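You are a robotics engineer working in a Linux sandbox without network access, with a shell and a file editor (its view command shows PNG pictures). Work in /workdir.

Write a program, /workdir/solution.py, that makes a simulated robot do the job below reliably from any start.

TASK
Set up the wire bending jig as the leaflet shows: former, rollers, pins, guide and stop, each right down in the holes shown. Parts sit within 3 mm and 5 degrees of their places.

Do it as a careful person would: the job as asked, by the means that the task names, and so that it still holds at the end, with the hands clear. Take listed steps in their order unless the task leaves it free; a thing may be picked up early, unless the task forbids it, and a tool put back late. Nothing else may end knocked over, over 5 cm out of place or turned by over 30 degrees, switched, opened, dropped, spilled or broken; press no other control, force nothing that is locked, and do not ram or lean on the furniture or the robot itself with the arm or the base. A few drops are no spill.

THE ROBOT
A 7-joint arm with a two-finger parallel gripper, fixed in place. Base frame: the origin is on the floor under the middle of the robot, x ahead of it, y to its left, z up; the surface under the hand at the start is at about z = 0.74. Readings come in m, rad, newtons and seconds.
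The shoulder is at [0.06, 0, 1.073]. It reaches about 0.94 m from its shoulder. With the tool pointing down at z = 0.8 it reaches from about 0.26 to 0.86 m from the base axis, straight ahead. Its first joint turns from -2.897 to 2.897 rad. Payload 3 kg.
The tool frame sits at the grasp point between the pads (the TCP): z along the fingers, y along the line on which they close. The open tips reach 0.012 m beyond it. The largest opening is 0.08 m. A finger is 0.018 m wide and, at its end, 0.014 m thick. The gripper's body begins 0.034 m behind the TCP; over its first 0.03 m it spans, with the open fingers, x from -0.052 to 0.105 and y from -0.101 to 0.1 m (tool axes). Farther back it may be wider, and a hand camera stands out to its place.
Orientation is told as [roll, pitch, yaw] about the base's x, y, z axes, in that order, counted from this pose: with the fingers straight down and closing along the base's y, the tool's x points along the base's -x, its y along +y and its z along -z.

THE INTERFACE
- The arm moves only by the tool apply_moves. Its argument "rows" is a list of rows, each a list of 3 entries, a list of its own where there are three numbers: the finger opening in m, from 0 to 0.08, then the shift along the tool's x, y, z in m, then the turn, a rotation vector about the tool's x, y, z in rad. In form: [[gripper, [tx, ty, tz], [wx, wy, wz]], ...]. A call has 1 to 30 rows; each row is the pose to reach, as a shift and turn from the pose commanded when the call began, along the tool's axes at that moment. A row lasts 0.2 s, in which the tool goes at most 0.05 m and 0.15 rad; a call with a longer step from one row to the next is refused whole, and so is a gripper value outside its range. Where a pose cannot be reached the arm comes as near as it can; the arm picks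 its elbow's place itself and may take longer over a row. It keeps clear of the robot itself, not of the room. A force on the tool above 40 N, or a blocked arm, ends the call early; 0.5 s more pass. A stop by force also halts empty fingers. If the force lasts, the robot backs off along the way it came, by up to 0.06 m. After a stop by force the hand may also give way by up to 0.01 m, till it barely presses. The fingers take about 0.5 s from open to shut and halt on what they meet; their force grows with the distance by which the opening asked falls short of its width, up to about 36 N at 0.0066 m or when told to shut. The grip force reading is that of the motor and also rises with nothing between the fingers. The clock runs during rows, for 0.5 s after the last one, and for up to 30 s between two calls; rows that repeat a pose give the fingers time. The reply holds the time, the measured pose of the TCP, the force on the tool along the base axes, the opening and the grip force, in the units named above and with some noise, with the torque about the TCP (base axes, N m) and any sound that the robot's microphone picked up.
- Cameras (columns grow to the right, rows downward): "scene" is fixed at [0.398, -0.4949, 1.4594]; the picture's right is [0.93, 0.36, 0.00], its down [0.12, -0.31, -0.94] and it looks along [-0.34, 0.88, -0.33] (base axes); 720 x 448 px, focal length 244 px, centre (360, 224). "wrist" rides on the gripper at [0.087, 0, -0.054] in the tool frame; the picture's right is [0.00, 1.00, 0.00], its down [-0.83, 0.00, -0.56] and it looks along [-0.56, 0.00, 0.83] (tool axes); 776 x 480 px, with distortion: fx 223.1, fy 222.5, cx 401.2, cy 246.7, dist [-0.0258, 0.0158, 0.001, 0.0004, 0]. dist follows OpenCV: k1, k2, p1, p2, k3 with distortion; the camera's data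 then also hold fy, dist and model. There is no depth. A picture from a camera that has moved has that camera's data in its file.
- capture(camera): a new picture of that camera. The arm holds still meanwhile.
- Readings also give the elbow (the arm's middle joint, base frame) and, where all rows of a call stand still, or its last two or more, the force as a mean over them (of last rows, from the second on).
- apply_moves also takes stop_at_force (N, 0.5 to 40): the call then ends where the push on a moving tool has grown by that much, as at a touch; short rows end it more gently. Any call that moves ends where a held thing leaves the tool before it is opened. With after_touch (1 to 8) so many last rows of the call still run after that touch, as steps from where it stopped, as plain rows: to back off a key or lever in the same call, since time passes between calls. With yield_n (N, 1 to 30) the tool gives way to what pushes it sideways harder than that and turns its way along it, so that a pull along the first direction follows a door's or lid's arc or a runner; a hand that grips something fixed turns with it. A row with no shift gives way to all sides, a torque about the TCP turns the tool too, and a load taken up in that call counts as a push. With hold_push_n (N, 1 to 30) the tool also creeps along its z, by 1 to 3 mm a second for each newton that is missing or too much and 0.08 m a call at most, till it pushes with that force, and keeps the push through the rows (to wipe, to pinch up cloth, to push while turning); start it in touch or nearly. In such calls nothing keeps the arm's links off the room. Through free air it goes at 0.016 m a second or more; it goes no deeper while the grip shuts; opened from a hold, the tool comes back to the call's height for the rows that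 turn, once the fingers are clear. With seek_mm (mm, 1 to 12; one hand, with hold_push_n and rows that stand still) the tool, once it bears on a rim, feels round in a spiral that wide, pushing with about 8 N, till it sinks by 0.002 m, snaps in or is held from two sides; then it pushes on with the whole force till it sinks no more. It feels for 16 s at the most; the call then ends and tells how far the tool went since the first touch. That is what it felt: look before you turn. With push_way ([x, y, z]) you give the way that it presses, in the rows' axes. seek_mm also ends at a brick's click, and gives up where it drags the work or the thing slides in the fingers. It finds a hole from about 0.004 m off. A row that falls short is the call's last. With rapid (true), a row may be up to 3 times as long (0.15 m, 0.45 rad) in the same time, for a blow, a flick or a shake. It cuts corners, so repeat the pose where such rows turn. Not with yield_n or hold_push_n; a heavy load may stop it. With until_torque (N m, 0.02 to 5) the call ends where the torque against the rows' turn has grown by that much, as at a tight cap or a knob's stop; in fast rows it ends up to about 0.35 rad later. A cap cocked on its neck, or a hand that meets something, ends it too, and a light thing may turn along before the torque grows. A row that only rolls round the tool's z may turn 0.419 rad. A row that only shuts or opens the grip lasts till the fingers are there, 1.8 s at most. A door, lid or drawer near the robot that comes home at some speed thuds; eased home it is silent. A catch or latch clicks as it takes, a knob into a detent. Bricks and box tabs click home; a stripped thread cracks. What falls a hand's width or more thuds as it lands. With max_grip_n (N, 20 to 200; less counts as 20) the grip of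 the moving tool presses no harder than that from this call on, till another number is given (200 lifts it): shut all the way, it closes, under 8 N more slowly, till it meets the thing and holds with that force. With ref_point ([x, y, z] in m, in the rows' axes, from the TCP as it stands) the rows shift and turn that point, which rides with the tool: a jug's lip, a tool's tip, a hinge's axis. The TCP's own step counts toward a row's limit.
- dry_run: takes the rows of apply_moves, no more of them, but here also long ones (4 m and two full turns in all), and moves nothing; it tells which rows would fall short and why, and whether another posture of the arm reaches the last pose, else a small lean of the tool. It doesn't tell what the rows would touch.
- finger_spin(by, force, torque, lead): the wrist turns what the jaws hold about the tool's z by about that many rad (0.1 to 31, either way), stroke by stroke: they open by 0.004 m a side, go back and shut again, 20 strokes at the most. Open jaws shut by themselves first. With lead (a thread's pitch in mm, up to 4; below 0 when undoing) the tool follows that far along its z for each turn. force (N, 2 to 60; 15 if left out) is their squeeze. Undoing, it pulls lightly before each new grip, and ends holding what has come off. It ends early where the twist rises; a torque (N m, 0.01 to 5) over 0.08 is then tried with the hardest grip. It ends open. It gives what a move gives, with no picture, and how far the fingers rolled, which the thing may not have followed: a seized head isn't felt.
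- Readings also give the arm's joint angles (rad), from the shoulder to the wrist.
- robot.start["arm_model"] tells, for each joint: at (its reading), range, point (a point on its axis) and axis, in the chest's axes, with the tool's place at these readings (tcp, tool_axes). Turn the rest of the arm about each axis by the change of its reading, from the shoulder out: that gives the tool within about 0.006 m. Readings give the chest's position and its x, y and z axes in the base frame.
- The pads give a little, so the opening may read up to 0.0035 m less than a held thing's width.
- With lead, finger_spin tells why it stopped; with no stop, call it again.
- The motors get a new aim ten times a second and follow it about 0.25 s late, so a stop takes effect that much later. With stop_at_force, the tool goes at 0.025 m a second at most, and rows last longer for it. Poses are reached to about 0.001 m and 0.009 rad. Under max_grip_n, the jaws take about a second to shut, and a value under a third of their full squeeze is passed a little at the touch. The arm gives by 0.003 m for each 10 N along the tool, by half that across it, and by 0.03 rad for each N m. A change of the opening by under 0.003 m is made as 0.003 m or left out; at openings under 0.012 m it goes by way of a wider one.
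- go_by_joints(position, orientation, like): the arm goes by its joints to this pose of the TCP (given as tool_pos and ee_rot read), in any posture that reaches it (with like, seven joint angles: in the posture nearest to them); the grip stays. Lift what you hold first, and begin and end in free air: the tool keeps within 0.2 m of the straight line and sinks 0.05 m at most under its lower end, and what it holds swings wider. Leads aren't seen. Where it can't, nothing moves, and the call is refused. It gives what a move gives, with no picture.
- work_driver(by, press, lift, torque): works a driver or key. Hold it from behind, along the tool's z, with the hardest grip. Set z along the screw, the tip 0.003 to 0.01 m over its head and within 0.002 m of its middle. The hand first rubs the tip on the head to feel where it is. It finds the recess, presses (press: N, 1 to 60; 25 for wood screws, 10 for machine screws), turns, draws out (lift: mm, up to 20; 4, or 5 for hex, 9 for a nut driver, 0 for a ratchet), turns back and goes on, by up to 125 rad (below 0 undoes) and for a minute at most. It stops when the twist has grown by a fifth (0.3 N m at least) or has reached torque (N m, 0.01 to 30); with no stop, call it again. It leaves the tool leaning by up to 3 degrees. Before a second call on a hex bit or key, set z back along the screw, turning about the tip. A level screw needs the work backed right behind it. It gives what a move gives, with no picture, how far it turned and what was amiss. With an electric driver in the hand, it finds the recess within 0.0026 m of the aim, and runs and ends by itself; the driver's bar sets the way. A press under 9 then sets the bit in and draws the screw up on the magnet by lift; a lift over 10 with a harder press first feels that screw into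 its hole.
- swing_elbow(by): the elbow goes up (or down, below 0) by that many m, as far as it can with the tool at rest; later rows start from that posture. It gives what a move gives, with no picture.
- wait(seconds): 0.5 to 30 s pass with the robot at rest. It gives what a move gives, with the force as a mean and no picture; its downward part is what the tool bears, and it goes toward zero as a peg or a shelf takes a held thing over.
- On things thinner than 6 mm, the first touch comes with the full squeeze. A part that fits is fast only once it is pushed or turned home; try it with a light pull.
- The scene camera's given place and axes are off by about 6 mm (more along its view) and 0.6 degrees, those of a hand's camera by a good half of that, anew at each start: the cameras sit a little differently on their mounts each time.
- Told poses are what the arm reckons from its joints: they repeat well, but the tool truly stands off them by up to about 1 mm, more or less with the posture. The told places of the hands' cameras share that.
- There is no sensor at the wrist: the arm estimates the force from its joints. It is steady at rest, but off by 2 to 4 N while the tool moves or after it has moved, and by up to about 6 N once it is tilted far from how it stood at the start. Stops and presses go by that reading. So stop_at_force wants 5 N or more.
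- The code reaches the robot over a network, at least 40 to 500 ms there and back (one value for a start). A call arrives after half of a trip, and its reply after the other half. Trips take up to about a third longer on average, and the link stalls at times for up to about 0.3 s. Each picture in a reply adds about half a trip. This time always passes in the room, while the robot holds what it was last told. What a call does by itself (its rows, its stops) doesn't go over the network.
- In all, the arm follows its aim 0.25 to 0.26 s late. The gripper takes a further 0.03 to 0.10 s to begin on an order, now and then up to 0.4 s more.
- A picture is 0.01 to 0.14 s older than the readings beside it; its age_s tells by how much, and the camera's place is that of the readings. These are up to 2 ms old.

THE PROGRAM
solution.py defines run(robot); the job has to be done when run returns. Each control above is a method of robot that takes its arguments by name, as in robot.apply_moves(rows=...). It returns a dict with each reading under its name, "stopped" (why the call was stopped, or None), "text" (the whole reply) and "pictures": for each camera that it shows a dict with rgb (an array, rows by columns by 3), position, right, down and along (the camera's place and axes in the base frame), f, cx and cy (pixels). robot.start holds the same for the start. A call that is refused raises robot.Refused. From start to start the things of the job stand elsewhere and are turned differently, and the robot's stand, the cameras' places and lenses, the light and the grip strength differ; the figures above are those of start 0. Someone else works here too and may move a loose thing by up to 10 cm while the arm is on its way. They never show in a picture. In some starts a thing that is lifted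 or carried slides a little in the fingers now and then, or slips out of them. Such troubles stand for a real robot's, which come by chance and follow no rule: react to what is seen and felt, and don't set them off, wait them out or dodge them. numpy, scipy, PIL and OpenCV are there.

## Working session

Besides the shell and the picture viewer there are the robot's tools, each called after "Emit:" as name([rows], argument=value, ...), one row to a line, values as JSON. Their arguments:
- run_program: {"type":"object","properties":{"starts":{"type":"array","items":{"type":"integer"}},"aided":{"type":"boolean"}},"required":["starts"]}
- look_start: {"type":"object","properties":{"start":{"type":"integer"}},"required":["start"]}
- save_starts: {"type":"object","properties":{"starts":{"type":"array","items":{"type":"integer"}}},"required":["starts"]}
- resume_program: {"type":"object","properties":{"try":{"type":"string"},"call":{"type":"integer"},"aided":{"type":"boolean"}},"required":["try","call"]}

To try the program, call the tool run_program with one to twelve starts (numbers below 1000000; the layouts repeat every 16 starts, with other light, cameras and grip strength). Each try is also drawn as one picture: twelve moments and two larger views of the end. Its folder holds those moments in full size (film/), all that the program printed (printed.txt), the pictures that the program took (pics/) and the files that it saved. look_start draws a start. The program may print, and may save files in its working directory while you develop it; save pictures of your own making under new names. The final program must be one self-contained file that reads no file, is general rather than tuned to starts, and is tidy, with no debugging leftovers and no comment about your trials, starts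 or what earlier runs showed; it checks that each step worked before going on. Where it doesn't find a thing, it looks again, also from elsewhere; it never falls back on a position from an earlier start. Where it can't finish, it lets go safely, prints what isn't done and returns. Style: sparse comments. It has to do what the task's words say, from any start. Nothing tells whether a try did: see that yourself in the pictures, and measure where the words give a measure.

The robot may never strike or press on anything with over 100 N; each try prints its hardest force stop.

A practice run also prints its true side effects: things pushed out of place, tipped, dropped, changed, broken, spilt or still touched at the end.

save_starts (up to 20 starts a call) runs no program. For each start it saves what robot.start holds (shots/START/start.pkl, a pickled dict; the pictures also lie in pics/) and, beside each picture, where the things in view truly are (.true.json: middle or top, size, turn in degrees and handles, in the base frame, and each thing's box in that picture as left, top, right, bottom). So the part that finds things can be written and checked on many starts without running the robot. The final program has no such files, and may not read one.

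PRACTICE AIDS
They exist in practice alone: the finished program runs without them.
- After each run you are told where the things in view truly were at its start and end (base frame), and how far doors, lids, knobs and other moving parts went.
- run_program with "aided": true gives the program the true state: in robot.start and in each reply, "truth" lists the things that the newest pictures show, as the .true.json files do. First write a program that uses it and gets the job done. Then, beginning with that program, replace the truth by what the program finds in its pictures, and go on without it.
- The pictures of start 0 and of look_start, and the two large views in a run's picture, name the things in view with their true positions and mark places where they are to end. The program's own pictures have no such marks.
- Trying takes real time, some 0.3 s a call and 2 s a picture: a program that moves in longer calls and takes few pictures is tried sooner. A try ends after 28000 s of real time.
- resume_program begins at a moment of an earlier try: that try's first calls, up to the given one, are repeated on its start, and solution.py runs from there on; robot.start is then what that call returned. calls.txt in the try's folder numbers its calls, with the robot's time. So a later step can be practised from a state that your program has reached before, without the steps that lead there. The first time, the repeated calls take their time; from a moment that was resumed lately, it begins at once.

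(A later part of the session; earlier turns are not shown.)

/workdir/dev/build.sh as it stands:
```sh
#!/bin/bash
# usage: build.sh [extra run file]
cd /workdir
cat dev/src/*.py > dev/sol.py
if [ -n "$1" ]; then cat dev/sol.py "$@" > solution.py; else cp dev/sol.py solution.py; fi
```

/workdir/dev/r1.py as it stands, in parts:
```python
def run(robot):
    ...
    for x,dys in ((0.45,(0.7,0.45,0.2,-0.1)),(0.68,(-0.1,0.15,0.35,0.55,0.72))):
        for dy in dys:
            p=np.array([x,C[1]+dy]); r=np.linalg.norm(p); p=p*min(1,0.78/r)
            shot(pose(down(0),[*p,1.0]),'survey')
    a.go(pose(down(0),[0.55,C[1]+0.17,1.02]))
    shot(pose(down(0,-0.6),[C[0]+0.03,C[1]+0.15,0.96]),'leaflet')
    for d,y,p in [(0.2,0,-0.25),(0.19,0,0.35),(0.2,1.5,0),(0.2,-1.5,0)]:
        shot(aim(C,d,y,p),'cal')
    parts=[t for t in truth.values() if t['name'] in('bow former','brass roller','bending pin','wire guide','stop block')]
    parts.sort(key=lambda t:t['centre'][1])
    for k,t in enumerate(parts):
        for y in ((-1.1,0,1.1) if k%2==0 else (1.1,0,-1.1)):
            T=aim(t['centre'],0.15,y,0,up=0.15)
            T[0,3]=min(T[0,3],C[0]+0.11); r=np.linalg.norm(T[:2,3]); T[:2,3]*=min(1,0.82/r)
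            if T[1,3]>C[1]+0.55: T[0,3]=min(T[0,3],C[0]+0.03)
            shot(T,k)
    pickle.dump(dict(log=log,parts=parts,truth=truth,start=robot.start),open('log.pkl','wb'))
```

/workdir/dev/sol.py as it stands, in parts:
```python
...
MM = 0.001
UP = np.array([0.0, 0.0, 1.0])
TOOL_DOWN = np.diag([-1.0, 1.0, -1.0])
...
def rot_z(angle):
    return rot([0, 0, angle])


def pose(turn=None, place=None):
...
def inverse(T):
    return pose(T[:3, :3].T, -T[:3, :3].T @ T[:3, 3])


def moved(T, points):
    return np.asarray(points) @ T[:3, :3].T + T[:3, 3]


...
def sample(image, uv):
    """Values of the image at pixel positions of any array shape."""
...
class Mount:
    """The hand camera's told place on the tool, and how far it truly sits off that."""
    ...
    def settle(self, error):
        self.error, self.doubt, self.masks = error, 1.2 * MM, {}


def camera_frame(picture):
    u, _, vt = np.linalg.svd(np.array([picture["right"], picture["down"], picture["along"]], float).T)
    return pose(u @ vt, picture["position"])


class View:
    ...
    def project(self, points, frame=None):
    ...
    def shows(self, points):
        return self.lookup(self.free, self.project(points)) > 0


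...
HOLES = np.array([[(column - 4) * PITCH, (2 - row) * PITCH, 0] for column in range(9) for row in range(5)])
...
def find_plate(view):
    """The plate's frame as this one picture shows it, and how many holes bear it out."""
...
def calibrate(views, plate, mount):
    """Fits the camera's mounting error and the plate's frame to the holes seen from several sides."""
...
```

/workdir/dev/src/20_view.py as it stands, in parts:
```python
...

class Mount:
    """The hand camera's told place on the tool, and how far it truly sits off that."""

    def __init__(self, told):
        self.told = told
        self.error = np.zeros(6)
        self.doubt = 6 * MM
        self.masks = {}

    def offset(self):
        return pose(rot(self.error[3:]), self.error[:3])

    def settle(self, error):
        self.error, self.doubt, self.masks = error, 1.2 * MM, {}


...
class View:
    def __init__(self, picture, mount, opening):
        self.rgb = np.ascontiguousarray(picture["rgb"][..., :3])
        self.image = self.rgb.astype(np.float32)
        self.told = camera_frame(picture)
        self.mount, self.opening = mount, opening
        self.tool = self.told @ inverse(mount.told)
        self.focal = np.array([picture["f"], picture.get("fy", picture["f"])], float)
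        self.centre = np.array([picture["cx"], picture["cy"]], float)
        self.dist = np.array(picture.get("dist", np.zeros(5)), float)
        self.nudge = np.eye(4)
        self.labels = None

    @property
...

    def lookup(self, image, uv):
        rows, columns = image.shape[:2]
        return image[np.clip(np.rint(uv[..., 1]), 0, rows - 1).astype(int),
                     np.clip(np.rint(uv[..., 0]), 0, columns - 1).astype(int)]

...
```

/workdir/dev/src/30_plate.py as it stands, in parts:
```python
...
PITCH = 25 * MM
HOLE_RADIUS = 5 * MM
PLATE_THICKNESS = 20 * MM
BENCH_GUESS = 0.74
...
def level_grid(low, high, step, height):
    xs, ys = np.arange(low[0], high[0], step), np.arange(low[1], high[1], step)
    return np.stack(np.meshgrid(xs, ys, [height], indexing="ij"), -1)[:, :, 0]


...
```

```bash
cd /workdir; cat > dev/data.py <<'EOF'
import sys,time,pickle,glob; sys.path.insert(0,'/workdir/dev')
from sol import *
np.set_printoptions(precision=4,suppress=True,linewidth=170)
def tool_of(o): return pose(Rotation.from_euler('xyz',o['ee_rot']).as_matrix()@TOOL_DOWN,o['tool_pos'])
import os
def load(s,cal=True):
    D=pickle.load(open(glob.glob(f'/workdir/runs/00[678]_start{s}/log.pkl')[0],'rb')); L=D['log']
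    Ts=[inverse(tool_of(l['o']))@camera_frame(l['c']) for l in L]
    told=pose(Rotation.from_matrix([T[:3,:3] for T in Ts]).mean().as_matrix(),np.mean([T[:3,3] for T in Ts],0))
    m=Mount(told); D['mount']=m
    D['views']={}
    for l in L: D['views'].setdefault(l['tag'],[]).append(View(l['c'],m,0.08))
    f=f'/workdir/dev/cache_{s}.pkl'
    if cal:
        if os.path.exists(f): P,e=pickle.load(open(f,'rb')); m.settle(e)
        else:
            P,n=find_plate(D['views']['cal'][0]); P=calibrate(D['views']['cal'],P,m); pickle.dump((P,m.error),open(f,'wb'))
        D['plate']=P
    return D
EOF
cat > dev/t1.py <<'EOF'
from data import *
ims=[]
for s in range(16,32):
    D=load(s); P=D['plate']; print(s,P[:3,3],round(np.degrees(math.atan2(P[1,0],P[0,0])),2),D['mount'].error*1000)
    t=[t for t in D['truth'].values() if t['name']=='bending jig leaflet'][0]
    if s==16: print(t,[t for t in D['truth'].values() if 'leaflet' in t['name']])
    v=D['views']['leaflet'][0]; c=np.array(t['centre']); R=rot_z(np.radians(t['yaw']))
    lean=np.radians(t['tilt'] if t['tilt'] else 30)
    lean=np.radians(30)
    ex=R[:,0]; ey=R[:,1]*np.sin(lean)+UP*np.cos(lean)
    u,w=np.meshgrid(np.arange(0.04,0.22,0.0005),np.arange(0.0,-0.16,-0.0007))
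    X=c-R[:,1]*0.0+u[...,None]*ex+w[...,None]*ey
    im=sample(v.rgb,v.project(X))[...,::-1].copy(); cv2.putText(im,str(s),(3,15),0,0.5,(255,255,255)); ims.append(im)
cv2.imwrite('v/a.png',np.vstack([np.hstack(ims[i:i+4]) for i in range(0,16,4)]))
EOF
python3 dev/t1.py
```

```text
16 [ 0.6248 -0.038   0.7631] -90.14 [-0.7523  2.2793  4.8947 -2.6996 -5.059  -1.2478]
{'name': 'bending jig leaflet', 'centre': [0.892, 0.156, 0.873], 'size': [0.42, 0.193, 0.265], 'yaw': -92.0, 'tilt': 0, 'foot_top_z': [0.74, 1.005]} [{'name': 'hutch door leaflet', 'centre': [0.774, 0.84, 0.873], 'size': [0.42, 0.193, 0.265], 'yaw': -90.0, 'tilt': 0, 'foot_top_z': [0.74, 1.005]}, {'name': 'bending jig leaflet', 'centre': [0.892, 0.156, 0.873], 'size': [0.42, 0.193, 0.265], 'yaw': -92.0, 'tilt': 0, 'foot_top_z': [0.74, 1.005]}, {'name': 'peanut feeder leaflet', 'centre': [0.889, -0.45, 0.873], 'size': [0.42, 0.193, 0.265], 'yaw': -90.0, 'tilt': 0, 'foot_top_z': [0.74, 1.005]}]
17 [ 0.6751 -0.2376  0.7619] -90.08 [ 2.774  -1.9018 -5.4066  3.8333 -7.7265  3.9068]
18 [ 0.6242 -0.289   0.7604] -90.15 [-2.2113 -2.7482  9.6813  5.9436  2.4541 -0.2157]
19 [ 0.6256 -0.0881  0.7625] -90.18 [-3.3085 -2.15   -2.4696 -6.5133 -1.4364  2.4223]
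20 [ 0.7245 -0.089   0.7616] -90.23 [-0.1922 -3.0365 -0.0595 -0.3944 -5.2891 -4.5217]
21 [ 0.6754 -0.188   0.762 ] -90.11 [ 0.4811 -2.0463  2.7532 -4.9698  3.87    2.0665]
22 [ 0.626  -0.0882  0.7627] -90.0 [-1.0149  1.7828 -4.0963 -1.1534 -2.0052 -0.6513]
23 [ 0.6249 -0.0375  0.7622] -89.98 [-1.0517 -2.0876 -4.2914  1.1826 -2.2073  3.557 ]
24 [ 0.6254 -0.1889  0.7627] -90.14 [-2.3005 -0.0697  0.2342 -3.8167  4.5214 -0.3378]
25 [ 0.6744 -0.1379  0.7616] -90.0 [-1.057   2.143   4.2173 -4.2541  0.0886 -0.1633]
26 [ 0.6752 -0.0381  0.7621] -90.09 [-3.4346 -1.6335  0.3721 -2.6701  3.3366  5.2815]
27 [ 0.6249 -0.1872  0.7621] -90.1 [ 2.733  -2.2775 -1.7294 -1.4655 -2.9875 -1.0842]
28 [ 0.6255 -0.1865  0.7626] -90.0 [ 0.319   1.4055  0.0067 -9.8611 -4.7222  3.2953]
29 [ 0.6749 -0.088   0.7618] -90.21 [ 1.0825  0.6331 -0.4934 -3.2661 -1.2114 -1.1701]
30 [ 0.6754 -0.0882  0.7633] -90.02 [ 0.5781 -1.1119  6.4968 -2.0438 -0.7556 -4.1298]
31 [ 0.6748 -0.1882  0.7618] -90.15 [-2.314   2.1468  0.9506  4.7794 -0.6291  0.3886]
```

View /workdir/v/a.png

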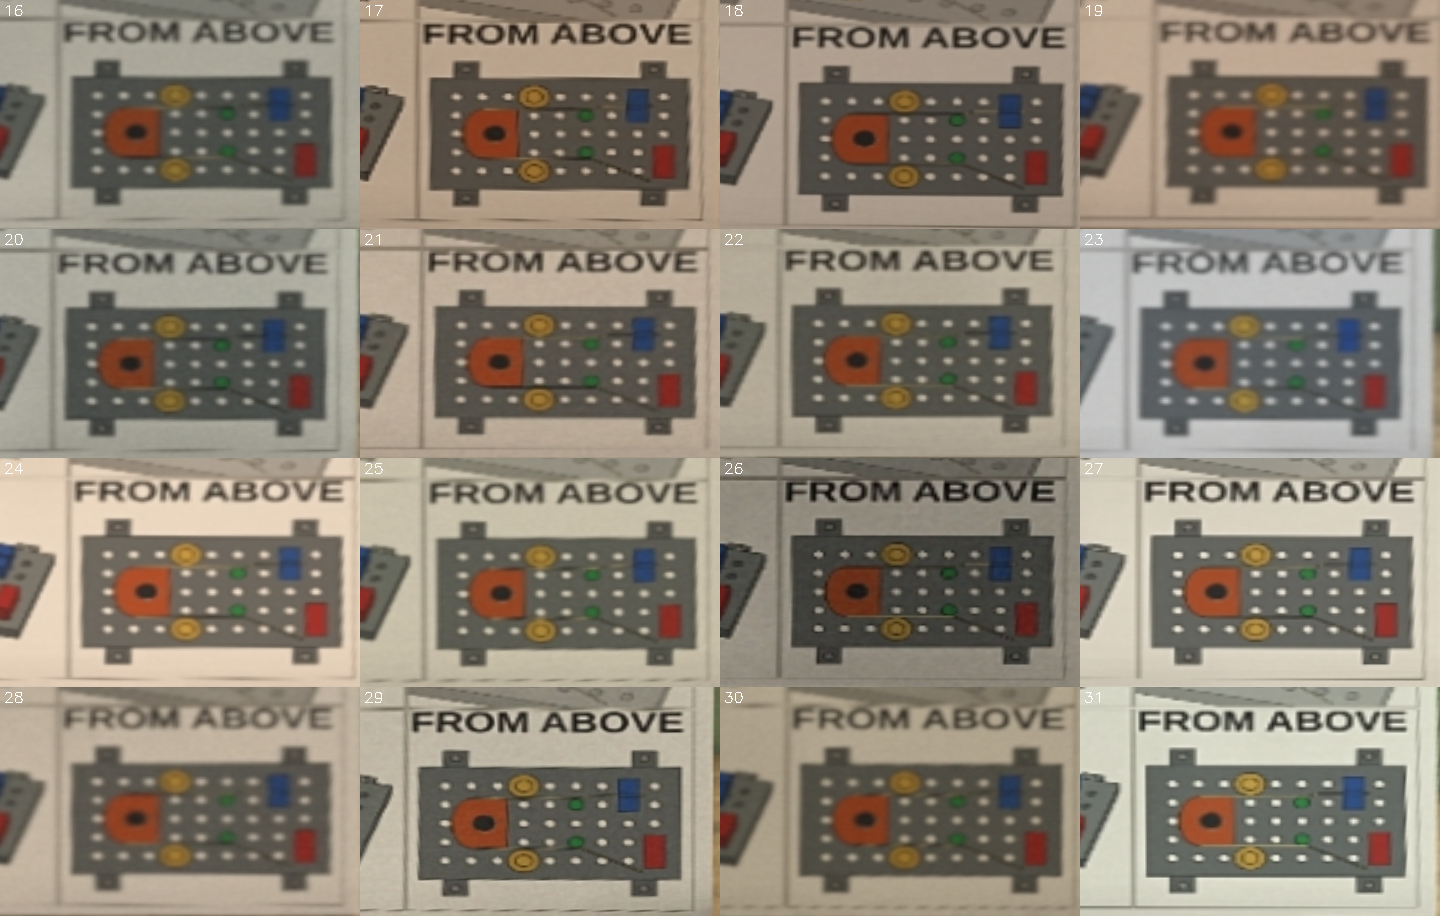

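```bash
cd /workdir; cat > dev/t2.py <<'EOF'
from data import *
def chroma(c,e=4): return np.stack([np.log((c[...,0]+e)/(c[...,1]+e)),np.log((c[...,2]+e)/(c[...,1]+e))],-1)
cols={'bow former':(0,128,255),'brass roller':(0,200,200),'bending pin':(0,200,0),'wire guide':(255,80,0),'stop block':(0,0,255),'table':(150,190,220),'rack':(40,60,110),'plate':(128,128,128),'leaf':(255,255,255),'tray':(255,0,255)}
can=np.zeros((900,1500,3),np.uint8)+20
def put(name,ab):
    for a,b in ab:
        cv2.circle(can,(int(600+a*400),int(350-b*330)),1,cols[name],-1)
rng=np.random.default_rng(0)
for s in range(16,32):
    D=load(s); P=D['plate']
    pts=moved(P,HOLES+[0.0125,0.0125,0])
    g=np.median(np.concatenate([sample(v.image,v.project(pts)) for v in D['views']['cal']]),0)
    tp=P[:3,3]+np.column_stack([rng.uniform(-0.25,-0.11,300),rng.uniform(-0.1,0.5,300),np.full(300,-0.022)])
    tb=[np.median(chroma(sample(v.image,v.project(tp))[v.shows(tp)]),0) for v in D['views']['survey'][:4]]
    print(s,g,chroma(g),np.median(tb,0)-chroma(g),np.std(tb,0))
    w=np.median(tb,0)-[0.22,-0.52]
    for tag,vs in D['views'].items():
        for v in vs:
            im=cv2.GaussianBlur(v.image,(0,0),0.8)
            def S(name,X,n=3):
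                X=X[v.shows(X)][:n]
                if len(X): put(name,chroma(sample(im,v.project(X)))-w)
            if isinstance(tag,int):
                t=D['parts'][tag]; c=np.array(t['centre'])
                X=c+rng.uniform(-1,1,(12,3))*0.004
                if t['name']=='bow former': X=c+rot_z(np.radians(t['yaw']))@np.array([0,0.024,0])*rng.choice([-1,1],(12,1))+rng.uniform(-1,1,(12,3))*0.003
                S(t['name'],X,12)
            S('table',P[:3,3]+np.column_stack([rng.uniform(-0.1,0.1,50),rng.uniform(0.135,0.15,50),np.full(50,-0.022)]),4)
            S('table',rng.permutation(tp),4)
            S('plate',rng.permutation(pts))
            S('rack',P[:3,3]+np.column_stack([rng.uniform(-0.1,0.1,50),rng.uniform(0.3,0.35,50),np.full(50,-0.006)]),3)
            S('tray',P[:3,3]+np.column_stack([rng.uniform(-0.18,-0.05,50),rng.uniform(0.58,0.7,50),np.full(50,-0.02)]),1)
            if tag=='leaflet': S('leaf',np.array([t for t in D['truth'].values() if t['name']=='bending jig leaflet'][0]['centre'])+rng.uniform(-1,1,(60,3))*[0.01,0.15,0.05],60)
for a in np.arange(-1.5,2.3,0.25):
    cv2.line(can,(int(600+a*400),0),(int(600+a*400),900),(70,70,70)); cv2.putText(can,'%.2f'%a,(int(600+a*400),12),0,0.4,(255,255,255))
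for b in np.arange(-1.5,1.1,0.25):
    cv2.line(can,(0,int(350-b*330)),(1500,int(350-b*330)),(70,70,70)); cv2.putText(can,'%.2f'%b,(0,int(350-b*330)),0,0.4,(255,255,255))
cv2.imwrite('v/a.png',can)
EOF
python3 dev/t2.py
```

```text
16 [84.9531 90.3564 87.4829] [-0.059  -0.0309] [ 0.2019 -0.2808] [0.0025 0.0045]
17 [87.9883 82.9629 75.793 ] [ 0.0562 -0.086 ] [ 0.1916 -0.3002] [0.0021 0.0068]
18 [83.1396 81.375  75.7568] [ 0.0205 -0.0681] [ 0.1981 -0.2808] [0.0043 0.006 ]
19 [90.5225 85.7788 79.5449] [ 0.0515 -0.072 ] [ 0.1909 -0.2883] [0.0006 0.0064]
20 [77.1953 82.7832 81.1348] [-0.0666 -0.0192] [ 0.2015 -0.2794] [0.0005 0.0014]
21 [90.8169 88.4199 82.4785] [ 0.0256 -0.0664] [ 0.1839 -0.2815] [0.0015 0.0031]
22 [100.3594 101.7568  95.8516] [-0.0133 -0.0575] [ 0.1893 -0.2873] [0.0009 0.0076]
23 [ 91.2881  99.085  105.3979] [-0.0786  0.0594] [ 0.193  -0.2766] [0.0007 0.0053]
24 [117.0068 113.9404 106.3906] [ 0.0257 -0.0662] [ 0.189  -0.2714] [0.003  0.0086]
25 [102.1245 104.3408  96.6484] [-0.0207 -0.0736] [ 0.1847 -0.2697] [0.0007 0.005 ]
26 [78.1504 80.2031 78.9917] [-0.0247 -0.0145] [ 0.1944 -0.3118] [0.0014 0.0068]
27 [95.4336 98.6914 96.6523] [-0.0322 -0.0201] [ 0.1885 -0.2949] [0.0018 0.0073]
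28 [100.0312  98.9487  93.6221] [ 0.0105 -0.0531] [ 0.1896 -0.293 ] [0.0028 0.008 ]
29 [91.3057 92.7861 87.2246] [-0.0154 -0.0592] [ 0.1845 -0.2917] [0.0015 0.0039]
30 [80.3447 79.6094 70.2681] [ 0.0088 -0.1185] [ 0.1902 -0.282 ] [0.0024 0.0042]
31 [ 93.0674 101.7061  99.3018] [-0.0853 -0.023 ] [ 0.2052 -0.2824] [0.0003 0.0062]
```

View /workdir/v/a.png

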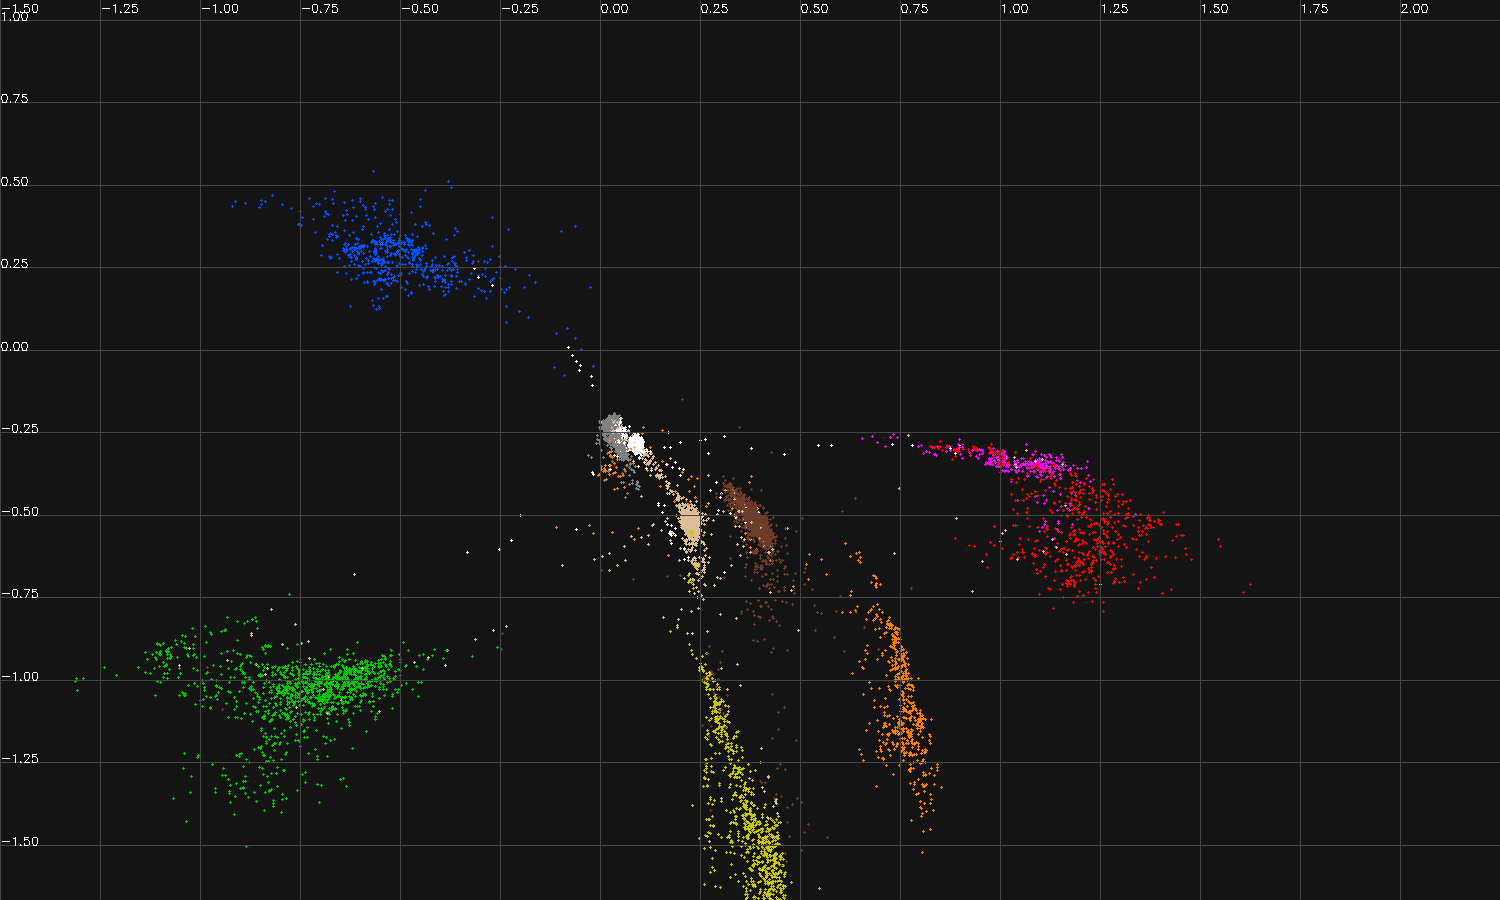

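```bash
cd /workdir; python3 - <<'EOF'
import re
p='dev/src/20_view.py'; s=open(p).read()
s=s.replace('''class Mount:
    """The hand camera's told place on the tool, and how far it truly sits off that."""

    def __init__(self, told):
        self.told = told
''','''def chroma(colour):
    return np.log((colour[..., ::2] + 4) / (colour[..., 1:2] + 4))


def ramp(value, zero, one):
    return np.clip((value - zero) / (one - zero), 0, 1)


class Mount:
    """The hand camera: its told place on the tool, how far it truly sits off that, its colour cast."""

    def __init__(self, told):
        self.told = told
        self.grey = np.zeros(2, np.float32)
        self.bench = np.zeros(2, np.float32)
''')
s=s.replace("        self.labels = None\n","        self.colours = None\n")
s=s.replace('''    def lookup(self, image, uv):''','''    def colour(self, name):
        """How much each pixel looks like that material, from 0 to 1."""
        if self.colours is None:
            smooth = cv2.GaussianBlur(self.image, (0, 0), 0.8)
            red, blue = np.moveaxis(chroma(smooth) - self.mount.grey, -1, 0)
            off_red, off_blue = red - self.mount.bench[0], blue - self.mount.bench[1]
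            hue = -blue / np.maximum(red, 0.05)
            found = {
                "orange": ramp(red, 0.46, 0.6) * ramp(hue, 0.45, 0.65) * ramp(hue, 2.4, 1.9),
                "brass": ramp(blue, -0.48, -0.72) * ramp(hue, 1.75, 2.35) * ramp(red, 0.02, 0.14),
                "green": ramp(red, -0.12, -0.36) * ramp(blue, -0.1, -0.3),
                "blue": ramp(blue - red, 0.2, 0.55) * ramp(blue, -0.02, 0.12),
                "red": ramp(red, 0.45, 0.68) * ramp(hue, 0.65, 0.45),
                "wood": ramp(off_red, 0.05, 0.11) * ramp(red, 0.56, 0.46) * ramp(hue, 2.3, 1.7) * ramp(hue, 0.3, 0.45),
                "bench": (ramp(np.abs(off_red), 0.085, 0.055) * ramp(off_blue, 0.13, 0.08)
                          * ramp(off_blue, -0.36, -0.26)),
                "paper": ramp(np.hypot(red - 0.05, blue + 0.04), 0.15, 0.09),
            }
            self.colours = {key: (255 * value).astype(np.uint8) for key, value in found.items()}
        return self.colours[name]

    def lookup(self, image, uv):''')
open(p,'w').write(s)
p='dev/src/30_plate.py'; s=open(p).read()
s=s.replace("PLATE_THICKNESS = 20 * MM","PLATE_THICKNESS = 22 * MM")
s+='''

def learn_colours(views, plate, mount):
    """Takes the plate as grey, and what mostly lies round it as the bench's colour."""
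    def median(points):
        return np.median(np.concatenate([chroma(sample(view.image, view.project(points)))[view.shows(points)]
                                         for view in views]), 0)

    around = level_grid([-0.15, -0.15], [0.15, 0.1], 5 * MM, -PLATE_THICKNESS).reshape(-1, 3)
    around = around[(np.abs(around[:, 0]) > 0.135) | (np.abs(around[:, 1]) > 0.09)]
    mount.grey = median(moved(plate, HOLES + [PITCH / 2, PITCH / 2, 0]))
    mount.bench = median(moved(plate, around)) - mount.grey
'''
open(p,'w').write(s)
p='dev/data.py'; s=open(p).read()
s=s.replace("        D['plate']=P\n","        D['plate']=P; learn_colours(D['views']['cal'],P,m)\n")
s+='''
COL=dict(orange=(0,128,255),brass=(0,230,230),green=(0,200,0),blue=(255,80,0),red=(0,0,255),wood=(40,60,120),bench=(120,150,170),paper=(255,255,255))
def labelimg(v):
    o=np.zeros(v.rgb.shape,np.float32)
    for k,c in COL.items(): o+=v.colour(k)[...,None]/255*np.array(c)
    o[v.free==0]*=0.3
    return o.clip(0,255).astype(np.uint8)
def grid(ims,cols):
    ims=list(ims)
    h=max(i.shape[0] for i in ims); w=max(i.shape[1] for i in ims)
    ims=[cv2.copyMakeBorder(np.ascontiguousarray(i),0,h-i.shape[0],0,w-i.shape[1],0) for i in ims]
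    while len(ims)%cols: ims.append(ims[0]*0)
    return np.vstack([np.hstack(ims[i:i+cols]) for i in range(0,len(ims),cols)])
'''
open(p,'w').write(s)
EOF
dev/build.sh; cat > dev/t3.py <<'EOF'
from data import *
ims=[]
for s,tag,k in [(16,'survey',6),(26,4,0),(31,2,1)]:
    D=load(s); v=D['views'][tag][k]; print(D['mount'].grey,D['mount'].bench)
    ims+=[v.rgb[:430,:,::-1],labelimg(v)[:430]]
cv2.imwrite('v/a.png',grid(ims,2))
EOF
cd /workdir; python3 dev/t3.py
```

```text
[-0.054  -0.0211] [ 0.2008 -0.282 ]
[-0.0272 -0.0272] [ 0.1982 -0.2914]
[-0.0777 -0.0192] [ 0.1939 -0.2824]
```

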